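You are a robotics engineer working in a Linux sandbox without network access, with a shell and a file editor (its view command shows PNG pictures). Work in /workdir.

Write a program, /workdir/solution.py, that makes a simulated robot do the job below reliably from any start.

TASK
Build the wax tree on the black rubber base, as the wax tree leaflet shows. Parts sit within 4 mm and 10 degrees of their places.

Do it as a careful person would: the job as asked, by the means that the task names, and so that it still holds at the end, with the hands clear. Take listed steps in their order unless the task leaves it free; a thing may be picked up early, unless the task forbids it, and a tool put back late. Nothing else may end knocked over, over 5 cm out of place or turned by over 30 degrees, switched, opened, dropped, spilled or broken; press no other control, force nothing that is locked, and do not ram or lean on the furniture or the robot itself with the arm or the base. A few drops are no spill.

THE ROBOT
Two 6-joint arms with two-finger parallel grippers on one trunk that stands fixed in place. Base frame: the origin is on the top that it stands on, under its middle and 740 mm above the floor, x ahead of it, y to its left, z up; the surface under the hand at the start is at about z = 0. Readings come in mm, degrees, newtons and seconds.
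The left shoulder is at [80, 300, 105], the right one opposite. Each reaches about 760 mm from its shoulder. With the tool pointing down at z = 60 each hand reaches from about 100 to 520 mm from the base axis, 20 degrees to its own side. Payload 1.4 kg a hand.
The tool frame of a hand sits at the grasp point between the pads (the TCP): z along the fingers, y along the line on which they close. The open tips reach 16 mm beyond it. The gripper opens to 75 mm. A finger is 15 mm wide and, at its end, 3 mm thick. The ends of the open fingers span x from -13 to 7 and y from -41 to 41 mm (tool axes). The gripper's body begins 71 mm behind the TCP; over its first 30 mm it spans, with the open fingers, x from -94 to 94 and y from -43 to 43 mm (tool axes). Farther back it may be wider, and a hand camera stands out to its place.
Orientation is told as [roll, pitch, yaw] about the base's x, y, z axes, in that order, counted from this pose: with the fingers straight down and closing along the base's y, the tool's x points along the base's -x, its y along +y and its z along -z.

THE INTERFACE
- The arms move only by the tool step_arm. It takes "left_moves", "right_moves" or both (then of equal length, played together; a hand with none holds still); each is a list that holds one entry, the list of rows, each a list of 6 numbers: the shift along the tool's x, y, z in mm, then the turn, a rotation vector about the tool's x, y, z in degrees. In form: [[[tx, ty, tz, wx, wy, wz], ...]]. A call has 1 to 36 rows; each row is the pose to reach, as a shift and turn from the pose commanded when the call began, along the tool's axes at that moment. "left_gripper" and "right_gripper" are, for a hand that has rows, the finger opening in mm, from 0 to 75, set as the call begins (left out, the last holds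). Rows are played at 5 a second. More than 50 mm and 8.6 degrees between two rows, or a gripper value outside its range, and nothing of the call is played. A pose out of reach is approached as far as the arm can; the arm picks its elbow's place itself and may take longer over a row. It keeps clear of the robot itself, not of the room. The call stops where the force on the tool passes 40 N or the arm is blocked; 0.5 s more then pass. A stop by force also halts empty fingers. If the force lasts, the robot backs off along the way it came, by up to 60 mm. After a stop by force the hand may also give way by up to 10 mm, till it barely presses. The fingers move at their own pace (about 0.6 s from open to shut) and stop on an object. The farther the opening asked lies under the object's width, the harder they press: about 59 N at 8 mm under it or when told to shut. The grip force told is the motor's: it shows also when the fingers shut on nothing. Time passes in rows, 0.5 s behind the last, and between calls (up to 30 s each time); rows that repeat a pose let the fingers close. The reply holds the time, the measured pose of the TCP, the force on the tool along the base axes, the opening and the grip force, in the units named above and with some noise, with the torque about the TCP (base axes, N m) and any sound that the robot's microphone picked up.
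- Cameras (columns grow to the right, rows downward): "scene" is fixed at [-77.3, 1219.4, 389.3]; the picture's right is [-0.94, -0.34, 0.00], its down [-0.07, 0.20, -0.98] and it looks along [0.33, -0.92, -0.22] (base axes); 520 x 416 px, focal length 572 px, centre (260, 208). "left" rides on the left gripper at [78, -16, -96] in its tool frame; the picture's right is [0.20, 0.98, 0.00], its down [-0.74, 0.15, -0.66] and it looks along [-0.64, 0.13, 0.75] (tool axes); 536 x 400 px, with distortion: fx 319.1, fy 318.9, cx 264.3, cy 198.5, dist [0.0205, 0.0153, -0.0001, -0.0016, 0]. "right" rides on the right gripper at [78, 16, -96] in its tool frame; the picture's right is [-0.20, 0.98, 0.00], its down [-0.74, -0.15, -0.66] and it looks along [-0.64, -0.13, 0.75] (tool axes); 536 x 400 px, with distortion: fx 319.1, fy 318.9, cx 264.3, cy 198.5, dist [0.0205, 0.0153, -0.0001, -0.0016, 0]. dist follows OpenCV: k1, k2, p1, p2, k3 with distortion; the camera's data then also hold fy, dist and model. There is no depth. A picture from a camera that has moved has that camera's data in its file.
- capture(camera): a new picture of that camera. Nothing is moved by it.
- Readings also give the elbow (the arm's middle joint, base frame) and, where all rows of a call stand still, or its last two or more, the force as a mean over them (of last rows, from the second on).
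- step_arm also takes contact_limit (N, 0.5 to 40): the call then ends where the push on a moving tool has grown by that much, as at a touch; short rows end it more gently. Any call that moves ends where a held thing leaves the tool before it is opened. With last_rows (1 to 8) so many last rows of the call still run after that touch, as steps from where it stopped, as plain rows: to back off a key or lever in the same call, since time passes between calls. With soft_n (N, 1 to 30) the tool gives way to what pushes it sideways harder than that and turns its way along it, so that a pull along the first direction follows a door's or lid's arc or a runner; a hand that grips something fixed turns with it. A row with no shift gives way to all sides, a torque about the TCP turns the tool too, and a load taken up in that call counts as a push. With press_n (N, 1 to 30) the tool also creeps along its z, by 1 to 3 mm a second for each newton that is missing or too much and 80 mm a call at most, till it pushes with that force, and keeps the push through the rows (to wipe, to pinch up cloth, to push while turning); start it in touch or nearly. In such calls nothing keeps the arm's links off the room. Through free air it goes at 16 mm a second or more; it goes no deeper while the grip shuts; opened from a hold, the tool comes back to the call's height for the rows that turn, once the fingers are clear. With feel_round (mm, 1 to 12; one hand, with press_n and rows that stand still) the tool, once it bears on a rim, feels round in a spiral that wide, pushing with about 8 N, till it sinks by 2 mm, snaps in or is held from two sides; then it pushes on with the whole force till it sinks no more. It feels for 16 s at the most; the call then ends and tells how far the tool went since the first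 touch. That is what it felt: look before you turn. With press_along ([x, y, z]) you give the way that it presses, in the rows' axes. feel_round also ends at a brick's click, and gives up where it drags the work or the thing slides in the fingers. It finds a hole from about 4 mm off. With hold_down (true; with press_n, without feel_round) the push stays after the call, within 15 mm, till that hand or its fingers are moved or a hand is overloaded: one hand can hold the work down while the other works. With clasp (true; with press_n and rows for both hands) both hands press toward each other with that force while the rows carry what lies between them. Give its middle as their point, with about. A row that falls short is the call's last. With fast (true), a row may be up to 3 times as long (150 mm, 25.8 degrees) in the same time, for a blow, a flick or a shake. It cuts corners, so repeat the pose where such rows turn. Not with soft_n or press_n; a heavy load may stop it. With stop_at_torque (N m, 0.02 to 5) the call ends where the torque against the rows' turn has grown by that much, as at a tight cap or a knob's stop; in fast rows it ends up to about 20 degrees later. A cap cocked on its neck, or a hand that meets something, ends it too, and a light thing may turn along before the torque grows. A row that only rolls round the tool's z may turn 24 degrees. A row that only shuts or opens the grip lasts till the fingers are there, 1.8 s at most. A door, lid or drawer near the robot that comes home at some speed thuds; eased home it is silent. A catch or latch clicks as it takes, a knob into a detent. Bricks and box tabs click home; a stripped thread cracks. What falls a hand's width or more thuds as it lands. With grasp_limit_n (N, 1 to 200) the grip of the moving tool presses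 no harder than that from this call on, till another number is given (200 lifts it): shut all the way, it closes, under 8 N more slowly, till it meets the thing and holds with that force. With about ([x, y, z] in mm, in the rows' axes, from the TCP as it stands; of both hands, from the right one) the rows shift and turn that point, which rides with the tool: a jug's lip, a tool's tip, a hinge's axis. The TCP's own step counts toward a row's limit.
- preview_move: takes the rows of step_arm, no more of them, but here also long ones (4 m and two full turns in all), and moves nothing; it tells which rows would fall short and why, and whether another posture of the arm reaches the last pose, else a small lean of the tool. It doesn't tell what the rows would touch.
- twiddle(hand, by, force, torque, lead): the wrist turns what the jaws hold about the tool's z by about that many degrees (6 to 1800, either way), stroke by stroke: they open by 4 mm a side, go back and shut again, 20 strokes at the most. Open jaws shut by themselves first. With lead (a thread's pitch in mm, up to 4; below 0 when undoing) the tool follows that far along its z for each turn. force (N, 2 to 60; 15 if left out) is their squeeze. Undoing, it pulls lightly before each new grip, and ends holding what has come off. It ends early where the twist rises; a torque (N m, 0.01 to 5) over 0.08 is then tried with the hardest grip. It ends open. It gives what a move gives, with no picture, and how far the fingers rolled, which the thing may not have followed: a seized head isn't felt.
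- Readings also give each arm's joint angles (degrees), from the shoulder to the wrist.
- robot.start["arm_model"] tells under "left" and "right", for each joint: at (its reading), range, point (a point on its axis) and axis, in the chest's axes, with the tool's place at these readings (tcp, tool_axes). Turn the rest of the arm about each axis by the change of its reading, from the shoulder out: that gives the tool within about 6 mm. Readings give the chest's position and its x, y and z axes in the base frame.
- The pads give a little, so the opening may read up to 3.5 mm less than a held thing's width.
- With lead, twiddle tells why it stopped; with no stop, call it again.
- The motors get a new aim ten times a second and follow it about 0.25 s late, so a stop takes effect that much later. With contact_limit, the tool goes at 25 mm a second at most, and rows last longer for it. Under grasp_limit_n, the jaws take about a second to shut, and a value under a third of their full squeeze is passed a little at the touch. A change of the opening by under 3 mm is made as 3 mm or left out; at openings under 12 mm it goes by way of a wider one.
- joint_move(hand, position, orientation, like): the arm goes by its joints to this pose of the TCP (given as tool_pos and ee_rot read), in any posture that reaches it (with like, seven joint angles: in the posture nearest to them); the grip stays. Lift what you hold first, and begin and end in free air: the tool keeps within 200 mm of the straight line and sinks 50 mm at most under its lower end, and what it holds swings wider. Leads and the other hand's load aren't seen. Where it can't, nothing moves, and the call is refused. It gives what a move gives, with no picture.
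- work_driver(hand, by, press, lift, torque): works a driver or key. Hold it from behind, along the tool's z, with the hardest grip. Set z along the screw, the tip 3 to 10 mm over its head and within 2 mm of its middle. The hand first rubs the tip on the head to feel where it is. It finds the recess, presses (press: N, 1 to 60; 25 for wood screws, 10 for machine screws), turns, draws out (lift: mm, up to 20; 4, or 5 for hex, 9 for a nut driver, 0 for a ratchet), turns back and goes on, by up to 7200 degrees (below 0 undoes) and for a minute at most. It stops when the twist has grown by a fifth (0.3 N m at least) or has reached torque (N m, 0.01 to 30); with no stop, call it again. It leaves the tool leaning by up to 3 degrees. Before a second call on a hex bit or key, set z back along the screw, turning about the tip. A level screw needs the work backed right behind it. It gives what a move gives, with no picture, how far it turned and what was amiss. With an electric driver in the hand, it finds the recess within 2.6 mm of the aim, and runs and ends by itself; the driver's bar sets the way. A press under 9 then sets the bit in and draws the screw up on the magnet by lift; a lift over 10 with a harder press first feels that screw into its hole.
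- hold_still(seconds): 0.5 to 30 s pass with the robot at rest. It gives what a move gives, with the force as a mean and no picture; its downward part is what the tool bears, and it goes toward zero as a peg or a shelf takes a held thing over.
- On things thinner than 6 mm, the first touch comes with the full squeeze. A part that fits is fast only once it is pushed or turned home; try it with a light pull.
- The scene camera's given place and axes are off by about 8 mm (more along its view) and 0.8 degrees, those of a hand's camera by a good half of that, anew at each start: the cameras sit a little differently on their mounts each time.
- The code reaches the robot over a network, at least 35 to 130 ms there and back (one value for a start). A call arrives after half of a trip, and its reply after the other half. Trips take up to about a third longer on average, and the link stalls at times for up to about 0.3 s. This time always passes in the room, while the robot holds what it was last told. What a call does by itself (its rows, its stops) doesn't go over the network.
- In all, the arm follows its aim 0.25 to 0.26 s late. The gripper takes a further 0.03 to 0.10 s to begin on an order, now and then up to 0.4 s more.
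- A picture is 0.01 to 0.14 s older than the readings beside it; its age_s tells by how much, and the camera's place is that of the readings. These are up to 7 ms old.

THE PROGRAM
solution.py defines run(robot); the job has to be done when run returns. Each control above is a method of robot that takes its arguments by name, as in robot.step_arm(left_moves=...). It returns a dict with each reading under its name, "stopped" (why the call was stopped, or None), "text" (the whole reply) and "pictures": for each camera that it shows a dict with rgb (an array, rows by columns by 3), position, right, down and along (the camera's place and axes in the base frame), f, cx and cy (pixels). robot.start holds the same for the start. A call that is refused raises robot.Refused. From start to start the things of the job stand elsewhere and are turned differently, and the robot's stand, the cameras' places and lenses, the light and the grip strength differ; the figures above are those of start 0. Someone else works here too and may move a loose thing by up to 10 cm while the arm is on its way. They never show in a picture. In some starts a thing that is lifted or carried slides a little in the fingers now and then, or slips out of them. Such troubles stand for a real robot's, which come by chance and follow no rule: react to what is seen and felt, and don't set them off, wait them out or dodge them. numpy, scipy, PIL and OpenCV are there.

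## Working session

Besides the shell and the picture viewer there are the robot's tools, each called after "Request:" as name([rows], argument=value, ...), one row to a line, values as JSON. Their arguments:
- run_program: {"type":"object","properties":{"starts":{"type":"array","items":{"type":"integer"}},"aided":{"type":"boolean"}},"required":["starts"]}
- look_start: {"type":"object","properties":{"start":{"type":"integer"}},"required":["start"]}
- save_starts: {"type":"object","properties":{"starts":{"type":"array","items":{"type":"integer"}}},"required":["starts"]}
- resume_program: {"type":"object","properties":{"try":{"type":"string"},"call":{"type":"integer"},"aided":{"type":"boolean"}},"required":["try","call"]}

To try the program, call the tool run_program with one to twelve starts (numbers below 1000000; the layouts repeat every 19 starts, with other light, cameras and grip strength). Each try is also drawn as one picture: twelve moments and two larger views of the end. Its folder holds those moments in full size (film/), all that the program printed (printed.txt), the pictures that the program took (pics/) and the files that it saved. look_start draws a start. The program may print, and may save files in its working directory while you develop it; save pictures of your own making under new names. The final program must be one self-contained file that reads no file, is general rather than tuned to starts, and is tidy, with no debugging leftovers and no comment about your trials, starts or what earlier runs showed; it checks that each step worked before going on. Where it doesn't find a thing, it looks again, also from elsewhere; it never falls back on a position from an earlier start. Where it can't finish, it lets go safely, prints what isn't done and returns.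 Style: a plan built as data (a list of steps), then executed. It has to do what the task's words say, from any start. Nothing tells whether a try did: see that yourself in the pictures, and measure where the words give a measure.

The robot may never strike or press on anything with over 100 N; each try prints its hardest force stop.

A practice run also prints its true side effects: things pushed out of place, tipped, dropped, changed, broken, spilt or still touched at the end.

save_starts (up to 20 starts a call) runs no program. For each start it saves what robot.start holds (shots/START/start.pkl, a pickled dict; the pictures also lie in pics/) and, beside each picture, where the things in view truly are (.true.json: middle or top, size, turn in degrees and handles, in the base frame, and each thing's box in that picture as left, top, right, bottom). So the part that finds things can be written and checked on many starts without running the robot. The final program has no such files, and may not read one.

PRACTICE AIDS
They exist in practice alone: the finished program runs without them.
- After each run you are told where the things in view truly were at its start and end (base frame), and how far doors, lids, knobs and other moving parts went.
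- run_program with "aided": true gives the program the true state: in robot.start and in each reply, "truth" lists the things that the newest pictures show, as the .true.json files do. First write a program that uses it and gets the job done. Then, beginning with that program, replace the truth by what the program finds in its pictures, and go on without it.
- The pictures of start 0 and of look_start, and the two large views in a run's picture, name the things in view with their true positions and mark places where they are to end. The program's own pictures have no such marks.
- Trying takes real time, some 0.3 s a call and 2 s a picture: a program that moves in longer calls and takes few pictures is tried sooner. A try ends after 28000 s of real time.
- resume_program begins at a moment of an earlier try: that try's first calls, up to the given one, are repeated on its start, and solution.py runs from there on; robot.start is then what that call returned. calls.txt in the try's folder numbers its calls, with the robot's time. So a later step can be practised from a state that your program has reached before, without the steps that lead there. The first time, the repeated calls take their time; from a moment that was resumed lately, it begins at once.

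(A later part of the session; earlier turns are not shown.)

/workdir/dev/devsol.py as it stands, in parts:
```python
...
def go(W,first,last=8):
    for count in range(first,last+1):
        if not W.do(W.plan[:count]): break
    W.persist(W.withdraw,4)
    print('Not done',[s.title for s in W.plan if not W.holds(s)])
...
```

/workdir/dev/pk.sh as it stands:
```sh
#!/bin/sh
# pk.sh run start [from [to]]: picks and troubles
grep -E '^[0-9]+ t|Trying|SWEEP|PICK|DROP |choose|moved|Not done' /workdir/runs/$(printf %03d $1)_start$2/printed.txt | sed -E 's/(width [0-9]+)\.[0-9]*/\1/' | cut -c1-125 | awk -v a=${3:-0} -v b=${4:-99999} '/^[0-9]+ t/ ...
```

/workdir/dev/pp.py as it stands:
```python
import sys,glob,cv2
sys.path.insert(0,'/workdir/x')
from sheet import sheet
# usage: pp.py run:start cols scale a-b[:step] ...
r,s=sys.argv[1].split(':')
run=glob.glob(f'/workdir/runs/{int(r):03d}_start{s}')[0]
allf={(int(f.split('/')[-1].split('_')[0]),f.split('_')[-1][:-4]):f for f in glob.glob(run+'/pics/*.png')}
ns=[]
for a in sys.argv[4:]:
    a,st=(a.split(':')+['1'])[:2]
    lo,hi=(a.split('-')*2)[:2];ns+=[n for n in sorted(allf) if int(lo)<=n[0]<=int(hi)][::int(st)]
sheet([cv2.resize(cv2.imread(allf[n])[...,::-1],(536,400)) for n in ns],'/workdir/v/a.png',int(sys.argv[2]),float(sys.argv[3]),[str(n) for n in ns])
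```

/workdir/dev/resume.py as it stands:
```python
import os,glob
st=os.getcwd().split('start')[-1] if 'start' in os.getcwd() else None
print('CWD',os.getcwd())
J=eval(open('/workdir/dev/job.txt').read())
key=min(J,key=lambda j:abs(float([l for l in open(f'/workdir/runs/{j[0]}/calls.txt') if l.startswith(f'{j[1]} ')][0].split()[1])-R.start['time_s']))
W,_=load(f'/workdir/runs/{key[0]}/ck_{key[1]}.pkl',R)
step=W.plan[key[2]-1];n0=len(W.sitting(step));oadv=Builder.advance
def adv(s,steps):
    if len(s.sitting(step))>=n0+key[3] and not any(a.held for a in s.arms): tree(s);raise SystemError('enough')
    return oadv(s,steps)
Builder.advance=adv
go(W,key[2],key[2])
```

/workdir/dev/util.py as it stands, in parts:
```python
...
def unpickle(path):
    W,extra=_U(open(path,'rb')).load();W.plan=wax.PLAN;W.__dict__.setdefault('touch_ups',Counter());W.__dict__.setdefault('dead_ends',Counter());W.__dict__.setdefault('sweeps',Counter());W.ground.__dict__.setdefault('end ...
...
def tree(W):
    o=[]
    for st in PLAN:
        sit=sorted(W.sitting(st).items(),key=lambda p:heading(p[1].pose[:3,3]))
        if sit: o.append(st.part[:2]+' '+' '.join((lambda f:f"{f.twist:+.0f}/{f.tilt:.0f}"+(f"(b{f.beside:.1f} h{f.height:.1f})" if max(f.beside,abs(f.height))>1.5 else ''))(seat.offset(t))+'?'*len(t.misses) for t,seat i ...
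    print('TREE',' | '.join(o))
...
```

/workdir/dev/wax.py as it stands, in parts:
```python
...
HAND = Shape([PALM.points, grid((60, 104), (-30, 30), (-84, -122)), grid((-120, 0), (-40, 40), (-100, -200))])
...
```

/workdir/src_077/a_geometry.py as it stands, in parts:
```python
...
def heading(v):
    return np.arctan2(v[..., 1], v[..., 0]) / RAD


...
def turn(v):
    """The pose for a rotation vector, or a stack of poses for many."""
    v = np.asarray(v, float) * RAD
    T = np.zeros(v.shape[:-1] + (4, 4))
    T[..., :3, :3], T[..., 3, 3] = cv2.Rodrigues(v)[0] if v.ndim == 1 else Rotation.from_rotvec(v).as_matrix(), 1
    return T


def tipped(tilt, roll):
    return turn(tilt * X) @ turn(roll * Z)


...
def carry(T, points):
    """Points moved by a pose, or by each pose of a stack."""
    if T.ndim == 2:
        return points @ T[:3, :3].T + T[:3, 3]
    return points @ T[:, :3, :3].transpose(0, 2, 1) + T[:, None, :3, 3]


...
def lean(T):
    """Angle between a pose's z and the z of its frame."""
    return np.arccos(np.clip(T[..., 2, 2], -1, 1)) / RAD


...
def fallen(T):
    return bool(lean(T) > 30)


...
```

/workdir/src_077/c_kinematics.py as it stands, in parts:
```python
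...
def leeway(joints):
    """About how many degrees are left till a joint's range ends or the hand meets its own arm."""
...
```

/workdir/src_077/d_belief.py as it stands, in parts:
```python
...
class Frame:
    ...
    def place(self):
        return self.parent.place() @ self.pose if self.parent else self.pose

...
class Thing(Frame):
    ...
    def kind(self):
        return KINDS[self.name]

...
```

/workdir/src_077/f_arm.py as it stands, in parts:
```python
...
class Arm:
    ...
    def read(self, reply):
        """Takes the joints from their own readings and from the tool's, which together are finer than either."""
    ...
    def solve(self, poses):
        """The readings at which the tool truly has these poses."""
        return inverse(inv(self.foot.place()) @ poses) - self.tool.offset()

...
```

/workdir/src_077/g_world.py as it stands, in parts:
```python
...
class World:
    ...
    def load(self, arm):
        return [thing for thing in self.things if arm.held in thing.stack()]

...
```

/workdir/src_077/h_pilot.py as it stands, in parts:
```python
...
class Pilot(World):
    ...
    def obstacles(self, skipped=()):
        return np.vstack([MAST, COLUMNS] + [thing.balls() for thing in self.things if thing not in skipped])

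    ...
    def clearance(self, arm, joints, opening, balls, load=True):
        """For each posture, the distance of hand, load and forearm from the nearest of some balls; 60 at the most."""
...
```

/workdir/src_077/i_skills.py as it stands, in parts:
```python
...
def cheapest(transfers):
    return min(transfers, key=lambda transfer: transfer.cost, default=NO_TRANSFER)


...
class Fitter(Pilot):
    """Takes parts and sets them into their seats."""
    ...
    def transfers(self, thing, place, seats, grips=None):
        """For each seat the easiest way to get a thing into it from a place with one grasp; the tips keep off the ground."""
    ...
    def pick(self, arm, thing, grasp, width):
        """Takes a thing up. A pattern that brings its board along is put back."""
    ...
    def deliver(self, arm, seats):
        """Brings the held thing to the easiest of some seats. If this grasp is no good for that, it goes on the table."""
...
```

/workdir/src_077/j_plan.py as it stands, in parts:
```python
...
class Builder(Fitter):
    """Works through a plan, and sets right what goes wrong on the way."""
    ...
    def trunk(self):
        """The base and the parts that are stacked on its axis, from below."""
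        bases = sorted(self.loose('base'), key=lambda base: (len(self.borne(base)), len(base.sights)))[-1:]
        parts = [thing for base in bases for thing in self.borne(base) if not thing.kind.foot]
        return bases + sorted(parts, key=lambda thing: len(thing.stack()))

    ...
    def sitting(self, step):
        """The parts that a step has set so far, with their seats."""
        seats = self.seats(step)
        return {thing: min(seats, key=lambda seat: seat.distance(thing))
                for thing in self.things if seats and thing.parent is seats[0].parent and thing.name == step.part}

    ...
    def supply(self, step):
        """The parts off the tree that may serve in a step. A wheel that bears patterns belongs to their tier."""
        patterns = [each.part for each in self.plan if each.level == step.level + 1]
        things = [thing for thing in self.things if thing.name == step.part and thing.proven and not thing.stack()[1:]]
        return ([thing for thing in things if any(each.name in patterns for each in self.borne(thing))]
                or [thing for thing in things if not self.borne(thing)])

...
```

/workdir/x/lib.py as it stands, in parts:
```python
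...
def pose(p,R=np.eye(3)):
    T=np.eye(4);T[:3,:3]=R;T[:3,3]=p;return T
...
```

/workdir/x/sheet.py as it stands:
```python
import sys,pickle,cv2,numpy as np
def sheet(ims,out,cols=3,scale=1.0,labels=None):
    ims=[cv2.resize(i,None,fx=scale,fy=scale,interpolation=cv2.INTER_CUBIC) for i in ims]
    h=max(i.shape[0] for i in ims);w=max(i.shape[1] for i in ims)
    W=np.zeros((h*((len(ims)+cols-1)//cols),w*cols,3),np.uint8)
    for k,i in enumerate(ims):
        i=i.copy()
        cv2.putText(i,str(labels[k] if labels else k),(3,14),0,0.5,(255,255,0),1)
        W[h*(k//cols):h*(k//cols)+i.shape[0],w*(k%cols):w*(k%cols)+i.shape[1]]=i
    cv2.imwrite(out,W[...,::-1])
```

```bash
cd /workdir && cat > dev/t173b.py <<'EOF'
from util import *
def info(W,r):
    if r.cost==np.inf: return ' '*44
    o=f'{r.cost:4.0f}{r.arm.side[0]} t{(180-lean(r.grasp))*-np.sign(r.grasp[2,0]):4.0f}'
    for P,op in (r.thing.place(),r.width+12),(r.seat.place(),r.width+12):
        q=r.arm.solve(P@r.grasp)
        cl=W.clearance(r.arm,q[None],op,W.obstacles([r.thing]),False)[0]
        o+=f' lw{leeway(q):4.1f} c{cl:2.0f} b{carry(P@r.grasp,HAND.points)[:,2].min():3.0f}'
    return o
if __name__=='__main__':
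  for ck in (766,857):
    W,_=unpickle(f'/workdir/runs/078_start173/ck_{ck}.pkl')
    step=W.plan[6]
    w1=W.trunk()[2];w1.pose=w1.pose@turn(3*Z)
    t=W.supply(step)[1]
    free=W.free(step)
    print('seats',[s.place()[:2,3].round() for s in free])
    rests=W.rests(t,tipped(90,0))
    for s in rests:
        t.pose=s.pose
        row=W.transfers(t,t.place(),free)
        if cheapest(row).cost<np.inf: print(s.pose[:3,3].round(),'%4.0f'%heading(s.pose[:3,2]),' | '.join(info(W,r) for r in row))
EOF
cd dev && OMP_NUM_THREADS=1 python t173b.py; cd ..; python dev/pp.py 77:173 8 0.4 1100-1594:6
```

```text
seats [array([382., 384.]), array([346., 376.]), array([376., 325.]), array([400., 352.])]
[316. 599.   3.]  -90                                              |  112l t -70 lw47.8 c30 b 61 lw21.8 c 9 b 83 |                                              |                                             
[307. 596.   3.]  -60                                              |   49l t  70 lw24.6 c 9 b 50 lw21.3 c11 b 91 |                                              |                                             
[300. 589.   3.]  -30   90l t  63 lw15.6 c 4 b 36 lw26.2 c 3 b106 |   48l t  67 lw18.1 c 9 b 44 lw24.4 c11 b 97 |                                              |   89l t  63 lw15.6 c 4 b 36 lw35.8 c 3 b106
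[297. 580.   3.]   -0                                              |   55l t  76 lw10.7 c35 b 62 lw15.2 c11 b 78 |                                              |                                             
[300. 571.   3.]   30                                              |   60l t  81 lw10.6 c48 b 70 lw10.3 c11 b 68 |                                              |                                             
[307. 564.   3.]   60                                              |   60l t  82 lw11.8 c46 b 72 lw 9.4 c11 b 66 |                                              |                                             
[316. 561.   3.]   90                                              |   57l t  77 lw10.1 c57 b 63 lw14.2 c11 b 76 |                                              |                                             
[325. 564.   3.]  120   55l t  61 lw10.3 c57 b 32 lw28.3 c 5 b110 |   48l t  64 lw12.6 c57 b 38 lw26.6 c11 b104 |                                              |   55l t  61 lw10.3 c57 b 32 lw38.0 c 5 b110
[332. 571.   3.]  150   52l t  61 lw35.2 c45 b 32 lw28.3 c 5 b110 |   46l t  62 lw35.2 c45 b 34 lw26.4 c11 b108 |                                              |   52l t  61 lw35.2 c45 b 32 lw38.0 c 5 b110
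[335. 580.   3.]  180                                              |  112l t -70 lw46.0 c32 b 61 lw21.8 c 9 b 83 |                                              |                                             
[332. 589.   3.] -150                                              |  112l t -70 lw53.5 c36 b 61 lw21.8 c 9 b 83 |                                              |                                             
[325. 596.   3.] -120                                              |  112l t -70 lw54.2 c29 b 61 lw21.8 c 9 b 83 |                                              |                                             
[204. 587.   3.]  -90                                              |  111l t -71 lw38.2 c40 b 63 lw20.8 c 9 b 80 |                                              |                                             
[195. 584.   3.]  -60                                              |   50l t  71 lw13.0 c 8 b 52 lw20.3 c11 b 88 |                                              |                                             
[188. 577.   3.]  -30                                              |   48l t  72 lw34.7 c 9 b 54 lw19.3 c11 b 86 |                                              |                                             
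[185. 568.   3.]   -0   52l t  61 lw14.2 c19 b 32 lw28.3 c 5 b110 |   45l t  63 lw15.8 c20 b 36 lw26.5 c11 b106 |                                              |   52l t  61 lw14.2 c19 b 32 lw38.0 c 5 b110
[188. 559.   3.]   30   76l t  63 lw 4.1 c46 b 36 lw26.2 c 3 b106 |   48l t  67 lw 8.7 c46 b 44 lw24.4 c11 b 97 |                                              |   75l t  63 lw 4.1 c46 b 36 lw35.8 c 3 b106
[195. 552.   3.]   60                                              |   50l t  71 lw 9.6 c46 b 52 lw20.3 c11 b 88 |                                              |                                             
[204. 549.   3.]   90  105l t  64 lw 4.6 c57 b 38 lw25.2 c 3 b103 |   49l t  68 lw 9.1 c56 b 46 lw23.4 c11 b 95 |                                              |  102l t  64 lw 4.6 c57 b 38 lw34.8 c 3 b104
[213. 552.   3.]  120   52l t  61 lw12.8 c56 b 32 lw28.3 c 5 b110 |   46l t  63 lw14.5 c56 b 36 lw26.5 c11 b106 |                                              |   52l t  61 lw12.8 c56 b 32 lw38.0 c 5 b110
[220. 559.   3.]  150   51l t  61 lw29.9 c54 b 32 lw28.3 c 5 b110 |   44l t  62 lw30.3 c54 b 34 lw26.4 c11 b108 |                                              |   50l t  61 lw29.9 c54 b 32 lw38.0 c 5 b110
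[223. 568.   3.]  180   51l t  61 lw25.1 c50 b 32 lw28.3 c 5 b110 |   45l t  62 lw24.6 c50 b 34 lw26.4 c11 b108 |                                              |   51l t  61 lw25.1 c50 b 32 lw38.0 c 5 b110
[220. 577.   3.] -150                                              |  111l t -71 lw41.4 c49 b 63 lw20.8 c 9 b 80 |                                              |                                             
[213. 584.   3.] -120                                              |  111l t -71 lw33.9 c44 b 63 lw20.8 c 9 b 80 |                                              |                                             
[288. 283.   3.]  -90   50l t  61 lw29.8 c20 b 32 lw28.3 c 5 b110 |   44l t  62 lw30.2 c18 b 34 lw26.4 c11 b108 |                                              |   50l t  61 lw29.8 c20 b 32 lw38.0 c 5 b110
[279. 280.   3.]  -60   53l t  61 lw18.5 c40 b 32 lw28.3 c 5 b110 |   45l t  64 lw20.7 c40 b 38 lw26.6 c11 b104 |                                              |   53l t  61 lw18.5 c40 b 32 lw38.0 c 5 b110
[272. 273.   3.]  -30   52l t  61 lw11.6 c28 b 32 lw28.3 c 5 b110 |   45l t  63 lw13.4 c28 b 36 lw26.5 c11 b106 |                                              |   51l t  61 lw11.6 c28 b 32 lw38.0 c 5 b110
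[288. 245.   3.]   90                                              |  111l t -72 lw29.6 c11 b 65 lw19.9 c 8 b 78 |                                              |                                             
[297. 248.   3.]  120   50l t  61 lw24.2 c22 b 32 lw28.3 c 5 b110 |   44l t  62 lw23.7 c22 b 34 lw26.4 c11 b108 |                                              |   50l t  61 lw24.2 c22 b 32 lw38.0 c 5 b110
[304. 255.   3.]  150                                              |  112l t -76 lw14.9 c11 b 71 lw16.1 c 8 b 68 |                                              |                                             
[307. 264.   3.]  180                                              |  113l t -77 lw11.6 c 8 b 72 lw15.1 c 8 b 66 |                                              |                                             
[304. 273.   3.] -150   83l t  58 lw 4.3 c 3 b 26 lw31.4 c 5 b117 |   77l t  58 lw 4.3 c 3 b 26 lw25.8 c10 b118 |                                              |   83l t  58 lw 4.3 c 3 b 26 lw40.3 c 5 b117
[297. 280.   3.] -120   50l t  61 lw29.5 c24 b 32 lw28.3 c 5 b110 |   44l t  62 lw29.5 c24 b 34 lw26.4 c11 b108 |                                              |   50l t  61 lw29.5 c24 b 32 lw38.0 c 5 b110
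[168. 223.   3.]  -90   54l t  61 lw16.7 c 6 b 32 lw28.3 c 5 b110 |   44l t  63 lw16.6 c 8 b 36 lw26.5 c11 b106 |                                              |   54l t  61 lw16.7 c 6 b 32 lw38.0 c 5 b110
[159. 220.   3.]  -60   78l t  63 lw13.0 c 4 b 36 lw26.2 c 3 b106 |   47l t  64 lw12.7 c 6 b 38 lw26.6 c11 b104 |                                              |   76l t  63 lw13.0 c 4 b 36 lw35.8 c 3 b106
[152. 213.   3.]  -30   51l t  61 lw13.4 c19 b 32 lw28.3 c 5 b110 |   45l t  62 lw13.1 c16 b 34 lw26.4 c11 b108 |                                              |   51l t  61 lw13.4 c19 b 32 lw38.0 c 5 b110
[149. 204.   3.]   -0   52l t  58 lw13.3 c10 b 26 lw31.4 c 5 b117 |   46l t  58 lw13.3 c10 b 26 lw25.8 c10 b118 |                                              |   52l t  59 lw13.2 c 8 b 28 lw40.1 c 5 b115
[152. 195.   3.]   30   72l t  63 lw16.5 c 6 b 36 lw26.2 c 3 b106 |   45l t  64 lw16.5 c10 b 38 lw26.6 c11 b104 |  127r t 110 lw15.5 c 9 b 61 lw21.4 c11 b 14 |   71l t  63 lw16.5 c 6 b 36 lw35.8 c 3 b106
[159. 188.   3.]   60   54l t  60 lw 5.4 c18 b 30 lw29.3 c 5 b113 |   48l t  61 lw 5.2 c17 b 32 lw26.3 c10 b111 |  122r t 109 lw21.3 c20 b 63 lw22.2 c11 b 15 |   54l t  61 lw 5.2 c17 b 32 lw38.0 c 5 b110
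[168. 185.   3.]   90                                              |  121l t -85 lw 7.5 c 6 b 74 lw 7.7 c 6 b 48 |                                              |                                             
[184. 213.   3.] -150                                              |  118l t -84 lw 4.1 c12 b 73 lw 8.5 c 7 b 51 |                                              |                                             
[177. 220.   3.] -120  118l t  64 lw12.7 c 4 b 38 lw25.2 c 3 b103 |   48l t  65 lw12.4 c 6 b 40 lw26.5 c11 b102 |                                              |  116l t  64 lw12.7 c 4 b 38 lw34.8 c 3 b104
[164. 491.   3.]  -90                                              |  113l t -76 lw 8.8 c 8 b 71 lw16.1 c 8 b 68 |                                              |                                             
[155. 488.   3.]  -60   50l t  61 lw19.4 c25 b 32 lw28.3 c 5 b110 |   44l t  62 lw19.5 c22 b 34 lw26.4 c11 b108 |                                              |   50l t  61 lw19.4 c25 b 32 lw38.0 c 5 b110
[148. 481.   3.]  -30  244l t  65 lw28.2 c 2 b 40 lw24.1 c 2 b101 |   45l t  67 lw27.8 c 8 b 44 lw24.4 c11 b 97 |                                              |  241l t  65 lw28.2 c 2 b 40 lw33.7 c 2 b101
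[145. 472.   3.]   -0                                              |   47l t  70 lw27.8 c 8 b 50 lw21.3 c11 b 91 |                                              |                                             
[148. 463.   3.]   30                                              |   47l t  70 lw22.7 c 8 b 50 lw21.3 c11 b 91 |                                              |                                             
[155. 456.   3.]   60   51l t  61 lw13.3 c31 b 32 lw28.3 c 5 b110 |   45l t  63 lw15.0 c31 b 36 lw26.5 c11 b106 |                                              |   51l t  61 lw13.3 c31 b 32 lw38.0 c 5 b110
[164. 453.   3.]   90   51l t  61 lw16.0 c34 b 32 lw28.3 c 5 b110 |   44l t  63 lw17.6 c29 b 36 lw26.5 c11 b106 |                                              |   50l t  61 lw16.0 c34 b 32 lw38.0 c 5 b110
[173. 456.   3.]  120   50l t  61 lw23.2 c52 b 32 lw28.3 c 5 b110 |   44l t  62 lw23.8 c52 b 34 lw26.4 c11 b108 |                                              |   50l t  61 lw23.2 c52 b 32 lw38.0 c 5 b110
[180. 463.   3.]  150   50l t  61 lw27.2 c50 b 32 lw28.3 c 5 b110 |   44l t  62 lw27.0 c50 b 34 lw26.4 c11 b108 |                                              |   50l t  61 lw27.2 c50 b 32 lw38.0 c 5 b110
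[183. 472.   3.]  180   50l t  61 lw17.4 c31 b 32 lw28.3 c 5 b110 |   44l t  62 lw17.5 c32 b 34 lw26.4 c11 b108 |                                              |   50l t  61 lw17.4 c31 b 32 lw38.0 c 5 b110
[173. 488.   3.] -120                                              |  115l t -84 lw 8.0 c14 b 73 lw 8.5 c 7 b 51 |                                              |                                             
[288. 435.   3.]  -90                                              |  123l t -85 lw40.0 c 4 b 74 lw 7.7 c 6 b 48 |                                              |                                             
[279. 400.   3.]   60                                              |   56l t  78 lw26.0 c 5 b 65 lw13.2 c11 b 74 |                                              |                                             
[288. 397.   3.]   90  117l t  61 lw19.9 c 2 b 32 lw28.3 c 5 b110 |   59l t  85 lw35.1 c 7 b 75 lw 6.0 c11 b 61 |                                              |  117l t  61 lw19.9 c 2 b 32 lw38.0 c 5 b110
[297. 400.   3.]  120                                              |  112l t -65 lw19.4 c 9 b 50 lw26.6 c10 b 96 |                                              |                                             
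[304. 407.   3.]  150   57l t  61 lw26.1 c15 b 32 lw28.3 c 5 b110 |   45l t  65 lw23.5 c10 b 40 lw26.5 c11 b102 |                                              |   57l t  61 lw26.1 c15 b 32 lw38.0 c 5 b110
[307. 416.   3.]  180                                              |  111l t -62 lw21.8 c 9 b 43 lw27.1 c10 b104 |                                              |                                             
[304. 425.   3.] -150                                              |  194l t -54 lw12.8 c 2 b 24 lw25.3 c11 b125 |                                              |                                             
[297. 432.   3.] -120                                              |  112l t -71 lw24.5 c 7 b 63 lw20.8 c 9 b 80 |                                              |                                             
seats [array([382., 383.]), array([376., 325.])]
[304. 589.   3.]  -30  131l t  60 lw12.9 c27 b 30 lw29.4 c 2 b113 |                                             
[329. 564.   3.]  120  132l t  61 lw10.2 c57 b 32 lw28.4 c 2 b111 |                                             
[336. 571.   3.]  150  129l t  59 lw35.4 c45 b 28 lw30.5 c 2 b115 |                                             
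[187. 584.   3.]  -60  275l t  66 lw14.3 c 2 b 42 lw23.2 c 1 b 99 |                                             
[180. 577.   3.]  -30  263l t  66 lw34.4 c 2 b 42 lw23.2 c 1 b 99 |                                             
[177. 568.   3.]   -0  129l t  60 lw14.6 c20 b 30 lw29.4 c 2 b113 |                                             
[180. 559.   3.]   30  133l t  64 lw 6.4 c50 b 38 lw25.3 c 2 b104 |                                             
[187. 552.   3.]   60  194l t  66 lw 4.2 c53 b 42 lw23.2 c 1 b 99 |                                             
[196. 549.   3.]   90  134l t  64 lw 5.0 c56 b 38 lw25.3 c 2 b104 |                                             
[205. 552.   3.]  120  129l t  60 lw11.9 c56 b 30 lw29.4 c 2 b113 |                                             
[212. 559.   3.]  150  127l t  59 lw28.6 c54 b 28 lw30.5 c 2 b115 |                                             
[215. 568.   3.]  180  127l t  59 lw28.0 c50 b 28 lw30.5 c 2 b115 |                                             
[288. 283.   3.]  -90  127l t  61 lw29.9 c19 b 32 lw28.4 c 2 b111 |                                             
[279. 280.   3.]  -60  129l t  63 lw20.1 c40 b 36 lw26.3 c 2 b106 |                                             
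[272. 273.   3.]  -30  129l t  61 lw11.7 c28 b 32 lw28.4 c 2 b111 |                                             
[297. 248.   3.]  120  127l t  61 lw24.0 c22 b 32 lw28.4 c 2 b111 |                                             
[304. 273.   3.] -150  159l t  58 lw 4.3 c 3 b 26 lw31.5 c 2 b118 |                                             
[297. 280.   3.] -120  127l t  61 lw29.3 c24 b 32 lw28.4 c 2 b111 |                                             
[164. 219.   3.]  -90  131l t  64 lw15.8 c 6 b 38 lw25.3 c 2 b104 |                                             
[155. 216.   3.]  -60  131l t  64 lw12.3 c 7 b 38 lw25.3 c 2 b104 |                                             
[148. 209.   3.]  -30  128l t  59 lw13.6 c20 b 28 lw30.5 c 2 b115 |                                             
[145. 200.   3.]   -0  128l t  58 lw13.2 c 8 b 26 lw31.5 c 2 b118 |                                             
[148. 191.   3.]   30  128l t  63 lw16.0 c11 b 36 lw26.3 c 2 b106 |  124r t 109 lw16.9 c11 b 63 lw22.1 c11 b 15
[155. 184.   3.]   60  132l t  57 lw 4.7 c16 b 24 lw32.6 c 2 b120 |  119r t 108 lw21.6 c18 b 65 lw22.8 c11 b 17
[173. 216.   3.] -120  178l t  65 lw13.0 c 3 b 40 lw24.2 c 2 b101 |                                             
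[155. 488.   3.]  -60  127l t  59 lw19.2 c28 b 28 lw30.5 c 2 b115 |                                             
[148. 481.   3.]  -30  224l t  65 lw28.0 c 2 b 40 lw24.2 c 2 b101 |                                             
[145. 472.   3.]   -0  274l t  66 lw25.5 c 2 b 42 lw23.2 c 1 b 99 |                                             
[148. 463.   3.]   30  296l t  66 lw19.6 c 1 b 42 lw23.2 c 1 b 99 |                                             
[155. 456.   3.]   60  128l t  60 lw12.5 c31 b 30 lw29.4 c 2 b113 |                                             
[164. 453.   3.]   90  128l t  60 lw15.3 c37 b 30 lw29.4 c 2 b113 |                                             
[173. 456.   3.]  120  127l t  59 lw22.1 c53 b 28 lw30.5 c 2 b115 |                                             
[180. 463.   3.]  150  127l t  61 lw27.0 c50 b 32 lw28.4 c 2 b111 |                                             
[183. 472.   3.]  180  128l t  61 lw17.3 c31 b 32 lw28.4 c 2 b111 |                                             
[279. 400.   3.]   60  205l t  65 lw13.9 c 2 b 40 lw24.2 c 2 b101 |                                             
[288. 397.   3.]   90  199l t  62 lw20.7 c 2 b 34 lw27.3 c 2 b108 |                                             
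[304. 407.   3.]  150  130l t  64 lw24.1 c12 b 38 lw25.3 c 2 b104 |                                             
```

View /workdir/v/a.png

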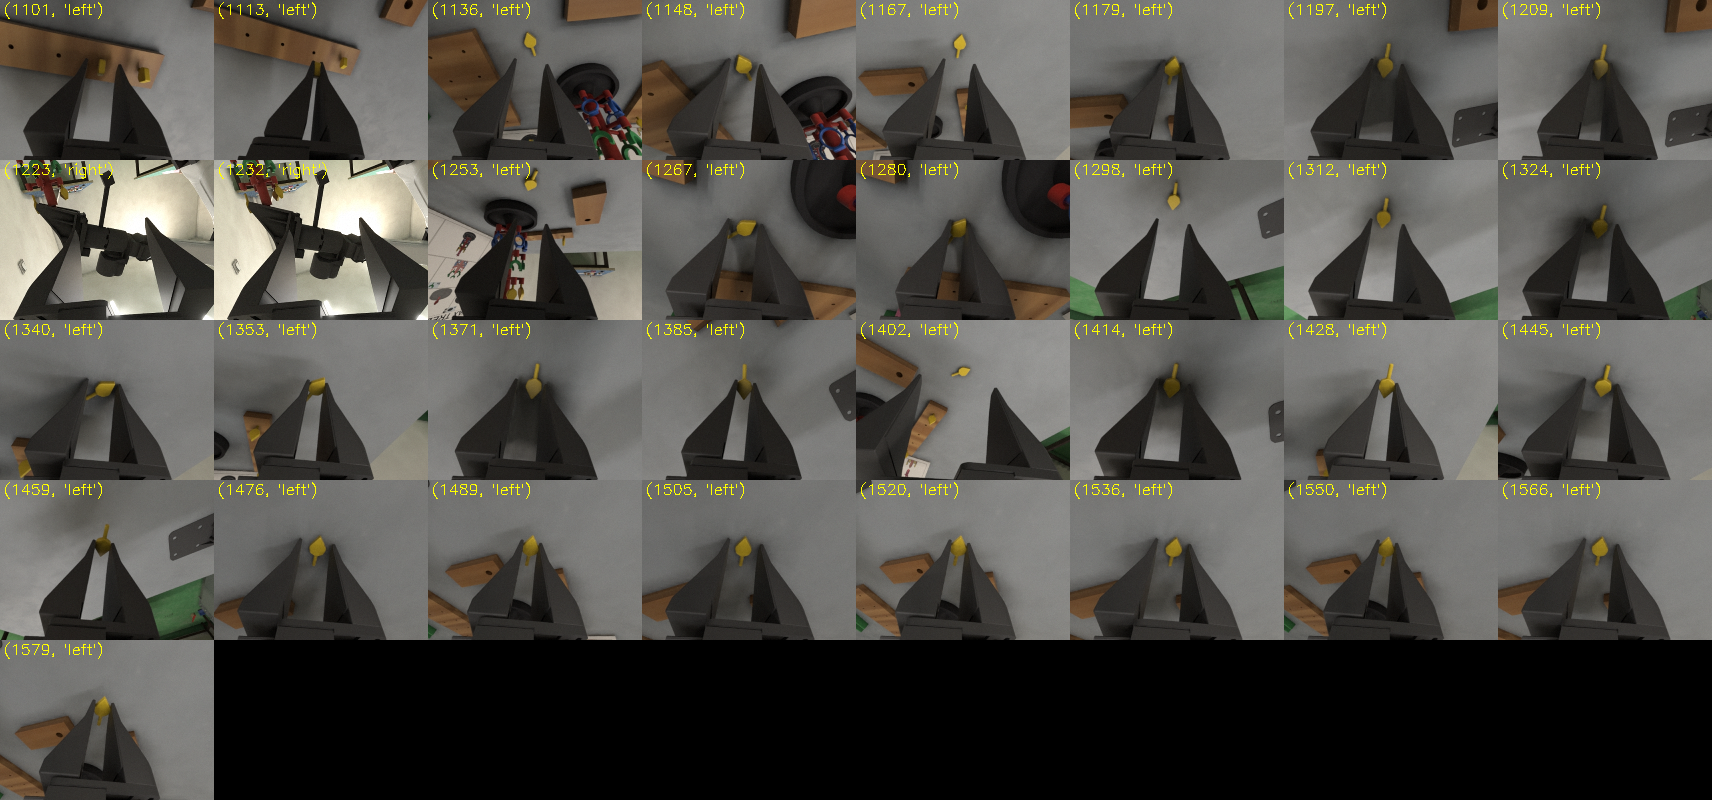

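```bash
cd /workdir && cat > dev/resume_force.py <<'EOF'
import os,glob
J=eval(open('/workdir/dev/job.txt').read())
key=min(J,key=lambda j:abs(float([l for l in open(f'/workdir/runs/{j[0]}/calls.txt') if l.startswith(f'{j[1]} ')][0].split()[1])-R.start['time_s']))
W,_=load(f'/workdir/runs/{key[0]}/ck_{key[1]}.pkl',R)
step=W.plan[key[2]-1];n0=len(W.sitting(step));oadv=Builder.advance
def adv(s,steps):
    if len(s.sitting(step))>=n0+key[3] and not any(a.held for a in s.arms): tree(s);raise SystemError('enough')
    return oadv(s,steps)
Builder.advance=adv
omove=Fitter.move;left=[key[4]]
def move(s,arm,thing,grasp,width,seat):
    if left[0] and thing.kind.foot and not thing.parent and not fallen(thing.pose):
        left[0]-=1;s.pick(arm,thing,grasp,width);print('DROP forced');arm.deliveries=1;s.deliver(arm,[])
    else: omove(s,arm,thing,grasp,width,seat)
Fitter.move=move
go(W,key[2],key[2])
EOF
cp dev/resume_force.py dev/resume.py; echo "[('078_start173',766,7,4,2)]" > dev/job.txt;  python dev/pp.py 77:173 6 0.5 876-932
```

```text
(no output)
```

View /workdir/v/a.png

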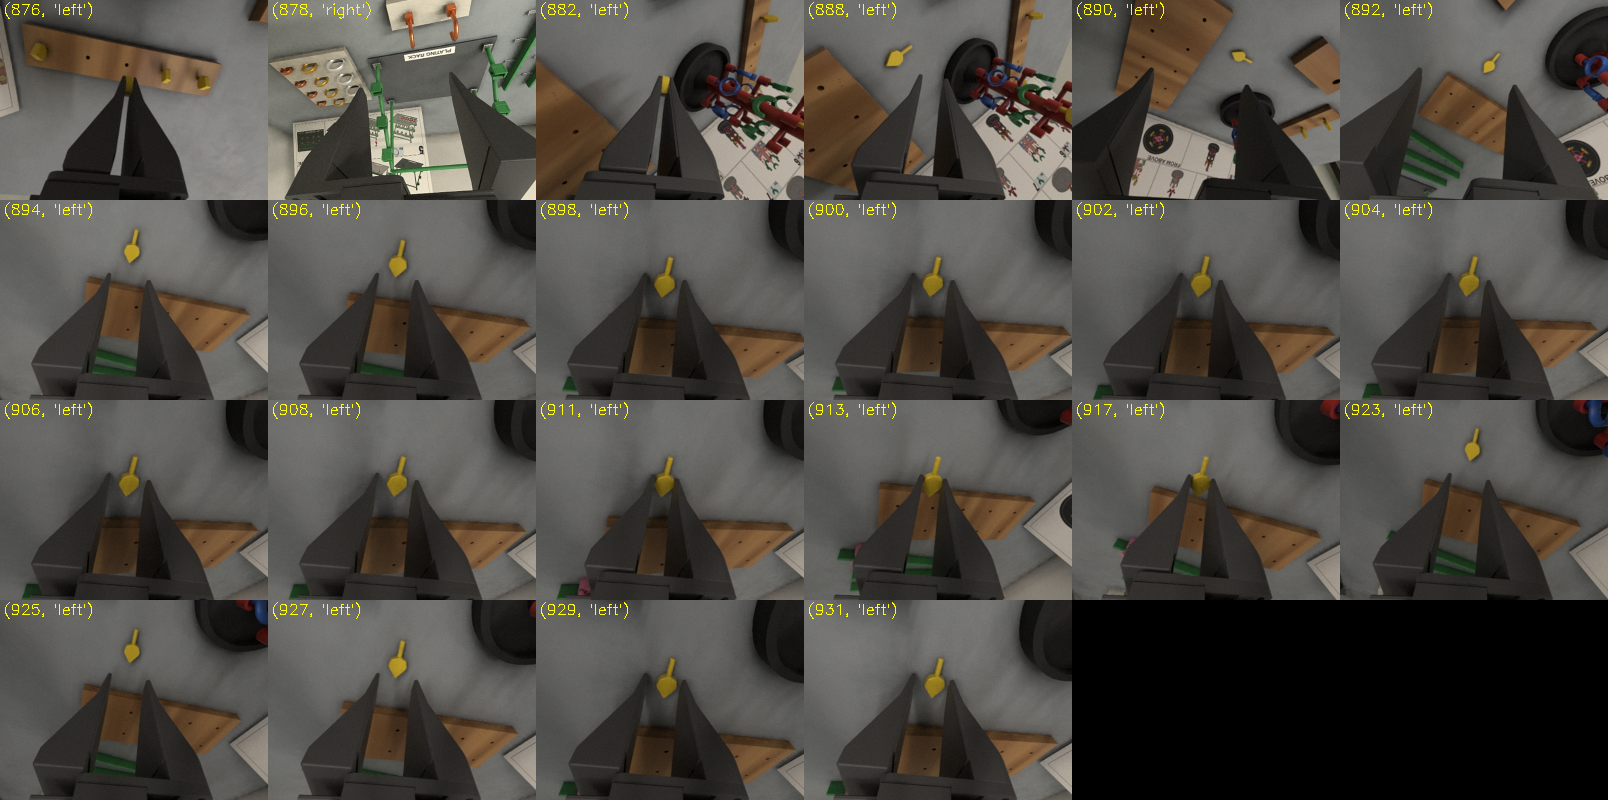

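Request:
resume_program(try="078_start173", call=766, aided=true)

```text
start 173: the program ran to its end; ended at 2208 s after 933 calls; force stops 0; side effects: none; picture: runs/079_start173/film.png
truly, at the start (base frame, mm): rubber sprue base middle [375.0, 365.0, 13.0], turned 49.0 degrees; wax sprue button middle [103.0, 146.0, 21.0], turned 23.0 degrees; wax runner wheel middle [120.0, 492.0, 29.0], turned 6.0 degrees; wax ring pattern middle [282.0, 132.0, 24.0], turned -83.0 degrees; wax ring pattern middle [327.0, 137.0, 24.0], turned -83.0 degrees; wax ring pattern middle [373.0, 143.0, 24.0], turned -83.0 degrees; wax ring pattern middle [419.0, 148.0, 24.0], turned -83.0 degrees; wax ring pattern middle [464.0, 153.0, 24.0], turned -83.0 degrees; wax runner wheel middle [295.0, 592.0, 29.0], turned -88.0 degrees; wax crescent pattern middle [276.0, 182.0, 20.0], turned -83.0 degrees; wax crescent pattern middle [322.0, 187.0, 20.0], turned -83.0 degrees; wax crescent pattern middle [367.0, 192.0, 20.0], turned -83.0 degrees; wax crescent pattern middle [413.0, 198.0, 20.0], turned -83.0 degrees; wax crescent pattern middle [459.0, 203.0, 20.0], turned -83.0 degrees; wax runner wheel middle [416.0, 628.0, 29.0], turned -83.0 degrees; wax drop pattern middle [283.0, 492.0, 24.0], turned -90.0 degrees
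truly, at the end (base frame, mm): rubber sprue base middle [375.0, 365.0, 13.0], turned 49.0 degrees; wax runner wheel middle [375.0, 362.0, 66.0], turned 9.0 degrees; wax ring pattern middle [405.0, 360.0, 60.0], turned 82.0 degrees; wax ring pattern middle [387.0, 394.0, 60.0], turned -29.0 degrees; wax ring pattern middle [379.0, 335.0, 60.0], turned 11.0 degrees; wax ring pattern middle [346.0, 351.0, 60.0], turned -63.0 degrees; wax ring pattern middle [353.0, 387.0, 60.0], turned 45.0 degrees; wax runner wheel middle [372.0, 367.0, 112.0], turned -135.0 degrees; wax crescent pattern middle [405.0, 360.0, 102.0], turned 81.0 degrees; wax crescent pattern middle [388.0, 393.0, 102.0], turned -25.0 degrees; wax crescent pattern middle [346.0, 351.0, 102.0], turned -62.0 degrees; wax crescent pattern middle [352.0, 387.0, 102.0], turned 48.0 degrees; wax crescent pattern middle [378.0, 335.0, 102.0], turned 12.0 degrees; wax runner wheel middle [372.0, 367.0, 158.0], turned -136.0 degrees; wax drop pattern middle [283.0, 492.0, 24.0], turned -90.0 degrees; wax drop pattern middle [354.0, 386.0, 151.0], turned 50.0 degrees
```

```bash
cd /workdir; sh dev/pk.sh 79 173; ls runs/079_start173 | grep ck_ | sort -t_ -k2 -n | tr '\n' ' '
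```

```text
PICK 766 left drop(371.6,481.9,5.0 y89 l0.6 e8 m0) width 6 tilt -15 23 0.1
782 DROP forced 
PICK 796 left drop(280.0,266.3,2.0 y23 l83.0 e2 m0) width 17 tilt 83 49 relay
817 Trying again: the drop is not where it should be. 
846 Trying again: the left hand does not come to rest at its goal. 
PICK 888 left drop(325.6,482.4,5.0 y90 l0.4 e12 m0) width 6 tilt -10 21 0.0
901 DROP forced 
PICK 915 left drop(98.8,582.8,1.4 y87 l84.2 e2 m0) width 17 tilt 84 49 relay
936 Trying again: the drop sits badly in the hand. 
PICK 949 left drop(91.4,569.9,2.4 y89 l88.9 e4 m0) width 17 tilt 89 49 relay
PICK 983 left drop(285.1,283.0,3.6 y-0 l91.2 e5 m0) width 17 tilt 91 94 relay
PICK 1013 left drop(283.2,282.5,4.3 y1 l92.2 e5 m0) width 17 tilt 92 139 relay
PICK 1043 left drop(283.1,281.4,4.6 y3 l92.7 e5 m0) width 17 tilt 93 184 relay
PICK 1073 left drop(283.3,283.6,4.8 y4 l92.7 e5 m0) width 17 tilt 93 229 relay
PICK 1103 left drop(282.7,282.9,4.5 y6 l92.3 e5 m0) width 17 tilt 92 274 relay
PICK 1133 left drop(282.1,284.2,4.6 y8 l92.8 e5 m0) width 17 tilt 93 319 relay
PICK 1163 left drop(183.2,471.7,4.4 y-141 l93.4 e6 m0) width 17 tilt 93 364 relay
PICK 1193 left drop(193.1,474.4,4.9 y-138 l94.6 e7 m0) width 17 tilt 95 409 relay
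PICK 1223 left drop(192.4,475.0,5.3 y-137 l94.7 e7 m0) width 17 tilt 95 454 relay
PICK 1253 left drop(192.0,476.3,5.4 y-135 l93.9 e7 m0) width 17 tilt 94 499 relay
PICK 1283 left drop(193.5,476.0,5.3 y-133 l93.7 e7 m0) width 17 tilt 94 544 relay
PICK 1313 left drop(193.9,477.0,4.6 y-132 l92.5 e7 m0) width 17 tilt 92 589 relay
PICK 1343 left drop(193.3,474.9,4.4 y-131 l93.8 e7 m0) width 17 tilt 94 634 relay
PICK 1373 left drop(195.0,477.5,5.2 y-129 l94.1 e8 m0) width 17 tilt 94 679 relay
PICK 1407 left drop(195.8,476.4,-0.2 y50 l87.7 e2 m0) width 17 tilt 88 52 relay
1423 Trying again: the fingers did not close on the drop. 
PICK 1431 left drop(184.0,464.4,1.6 y41 l91.5 e5 m0) width 17 tilt 91 55 relay
PICK 1460 left drop(191.2,474.8,3.7 y41 l93.1 e6 m0) width 17 tilt 69 49 4.6
1474 Trying again: the fingers did not close on the drop. 
PICK 1481 left drop(186.2,466.7,2.6 y35 l89.7 e7 m0) width 18 tilt -90 101 relay
PICK 1512 left drop(196.5,479.9,2.5 y67 l86.2 e9 m0) width 17 tilt -86 139 relay
PICK 1542 left drop(195.2,480.2,2.2 y67 l86.6 e11 m0) width 17 tilt -87 184 relay
PICK 1565 left drop(196.4,480.1,1.6 y66 l85.8 e11 m0) width 17 tilt 61 44 4.7
PICK 1613 left drop(464.3,481.5,5.0 y89 l0.2 e7 m0) width 6 tilt 30 12 0.0
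1694 Not done ['set the drops into the third wheel', 'set the star on top'] 
ck_766.pkl ck_796.pkl ck_822.pkl ck_852.pkl ck_888.pkl ck_915.pkl ck_941.pkl ck_949.pkl ck_983.pkl ck_1013.pkl ck_1043.pkl ck_1073.pkl ck_1103.pkl ck_1133.pkl ck_1163.pkl ck_1193.pkl ck_1223.pkl ck_1253.pkl ck_1283.pkl ck_1313.pkl ck_1343.pkl ck_1373.pkl ck_1407.pkl ck_1431.pkl ck_1460.pkl ck_1481.pkl ck_1512.pkl ck_1542.pkl ck_1565.pkl ck_1613.pkl 
```

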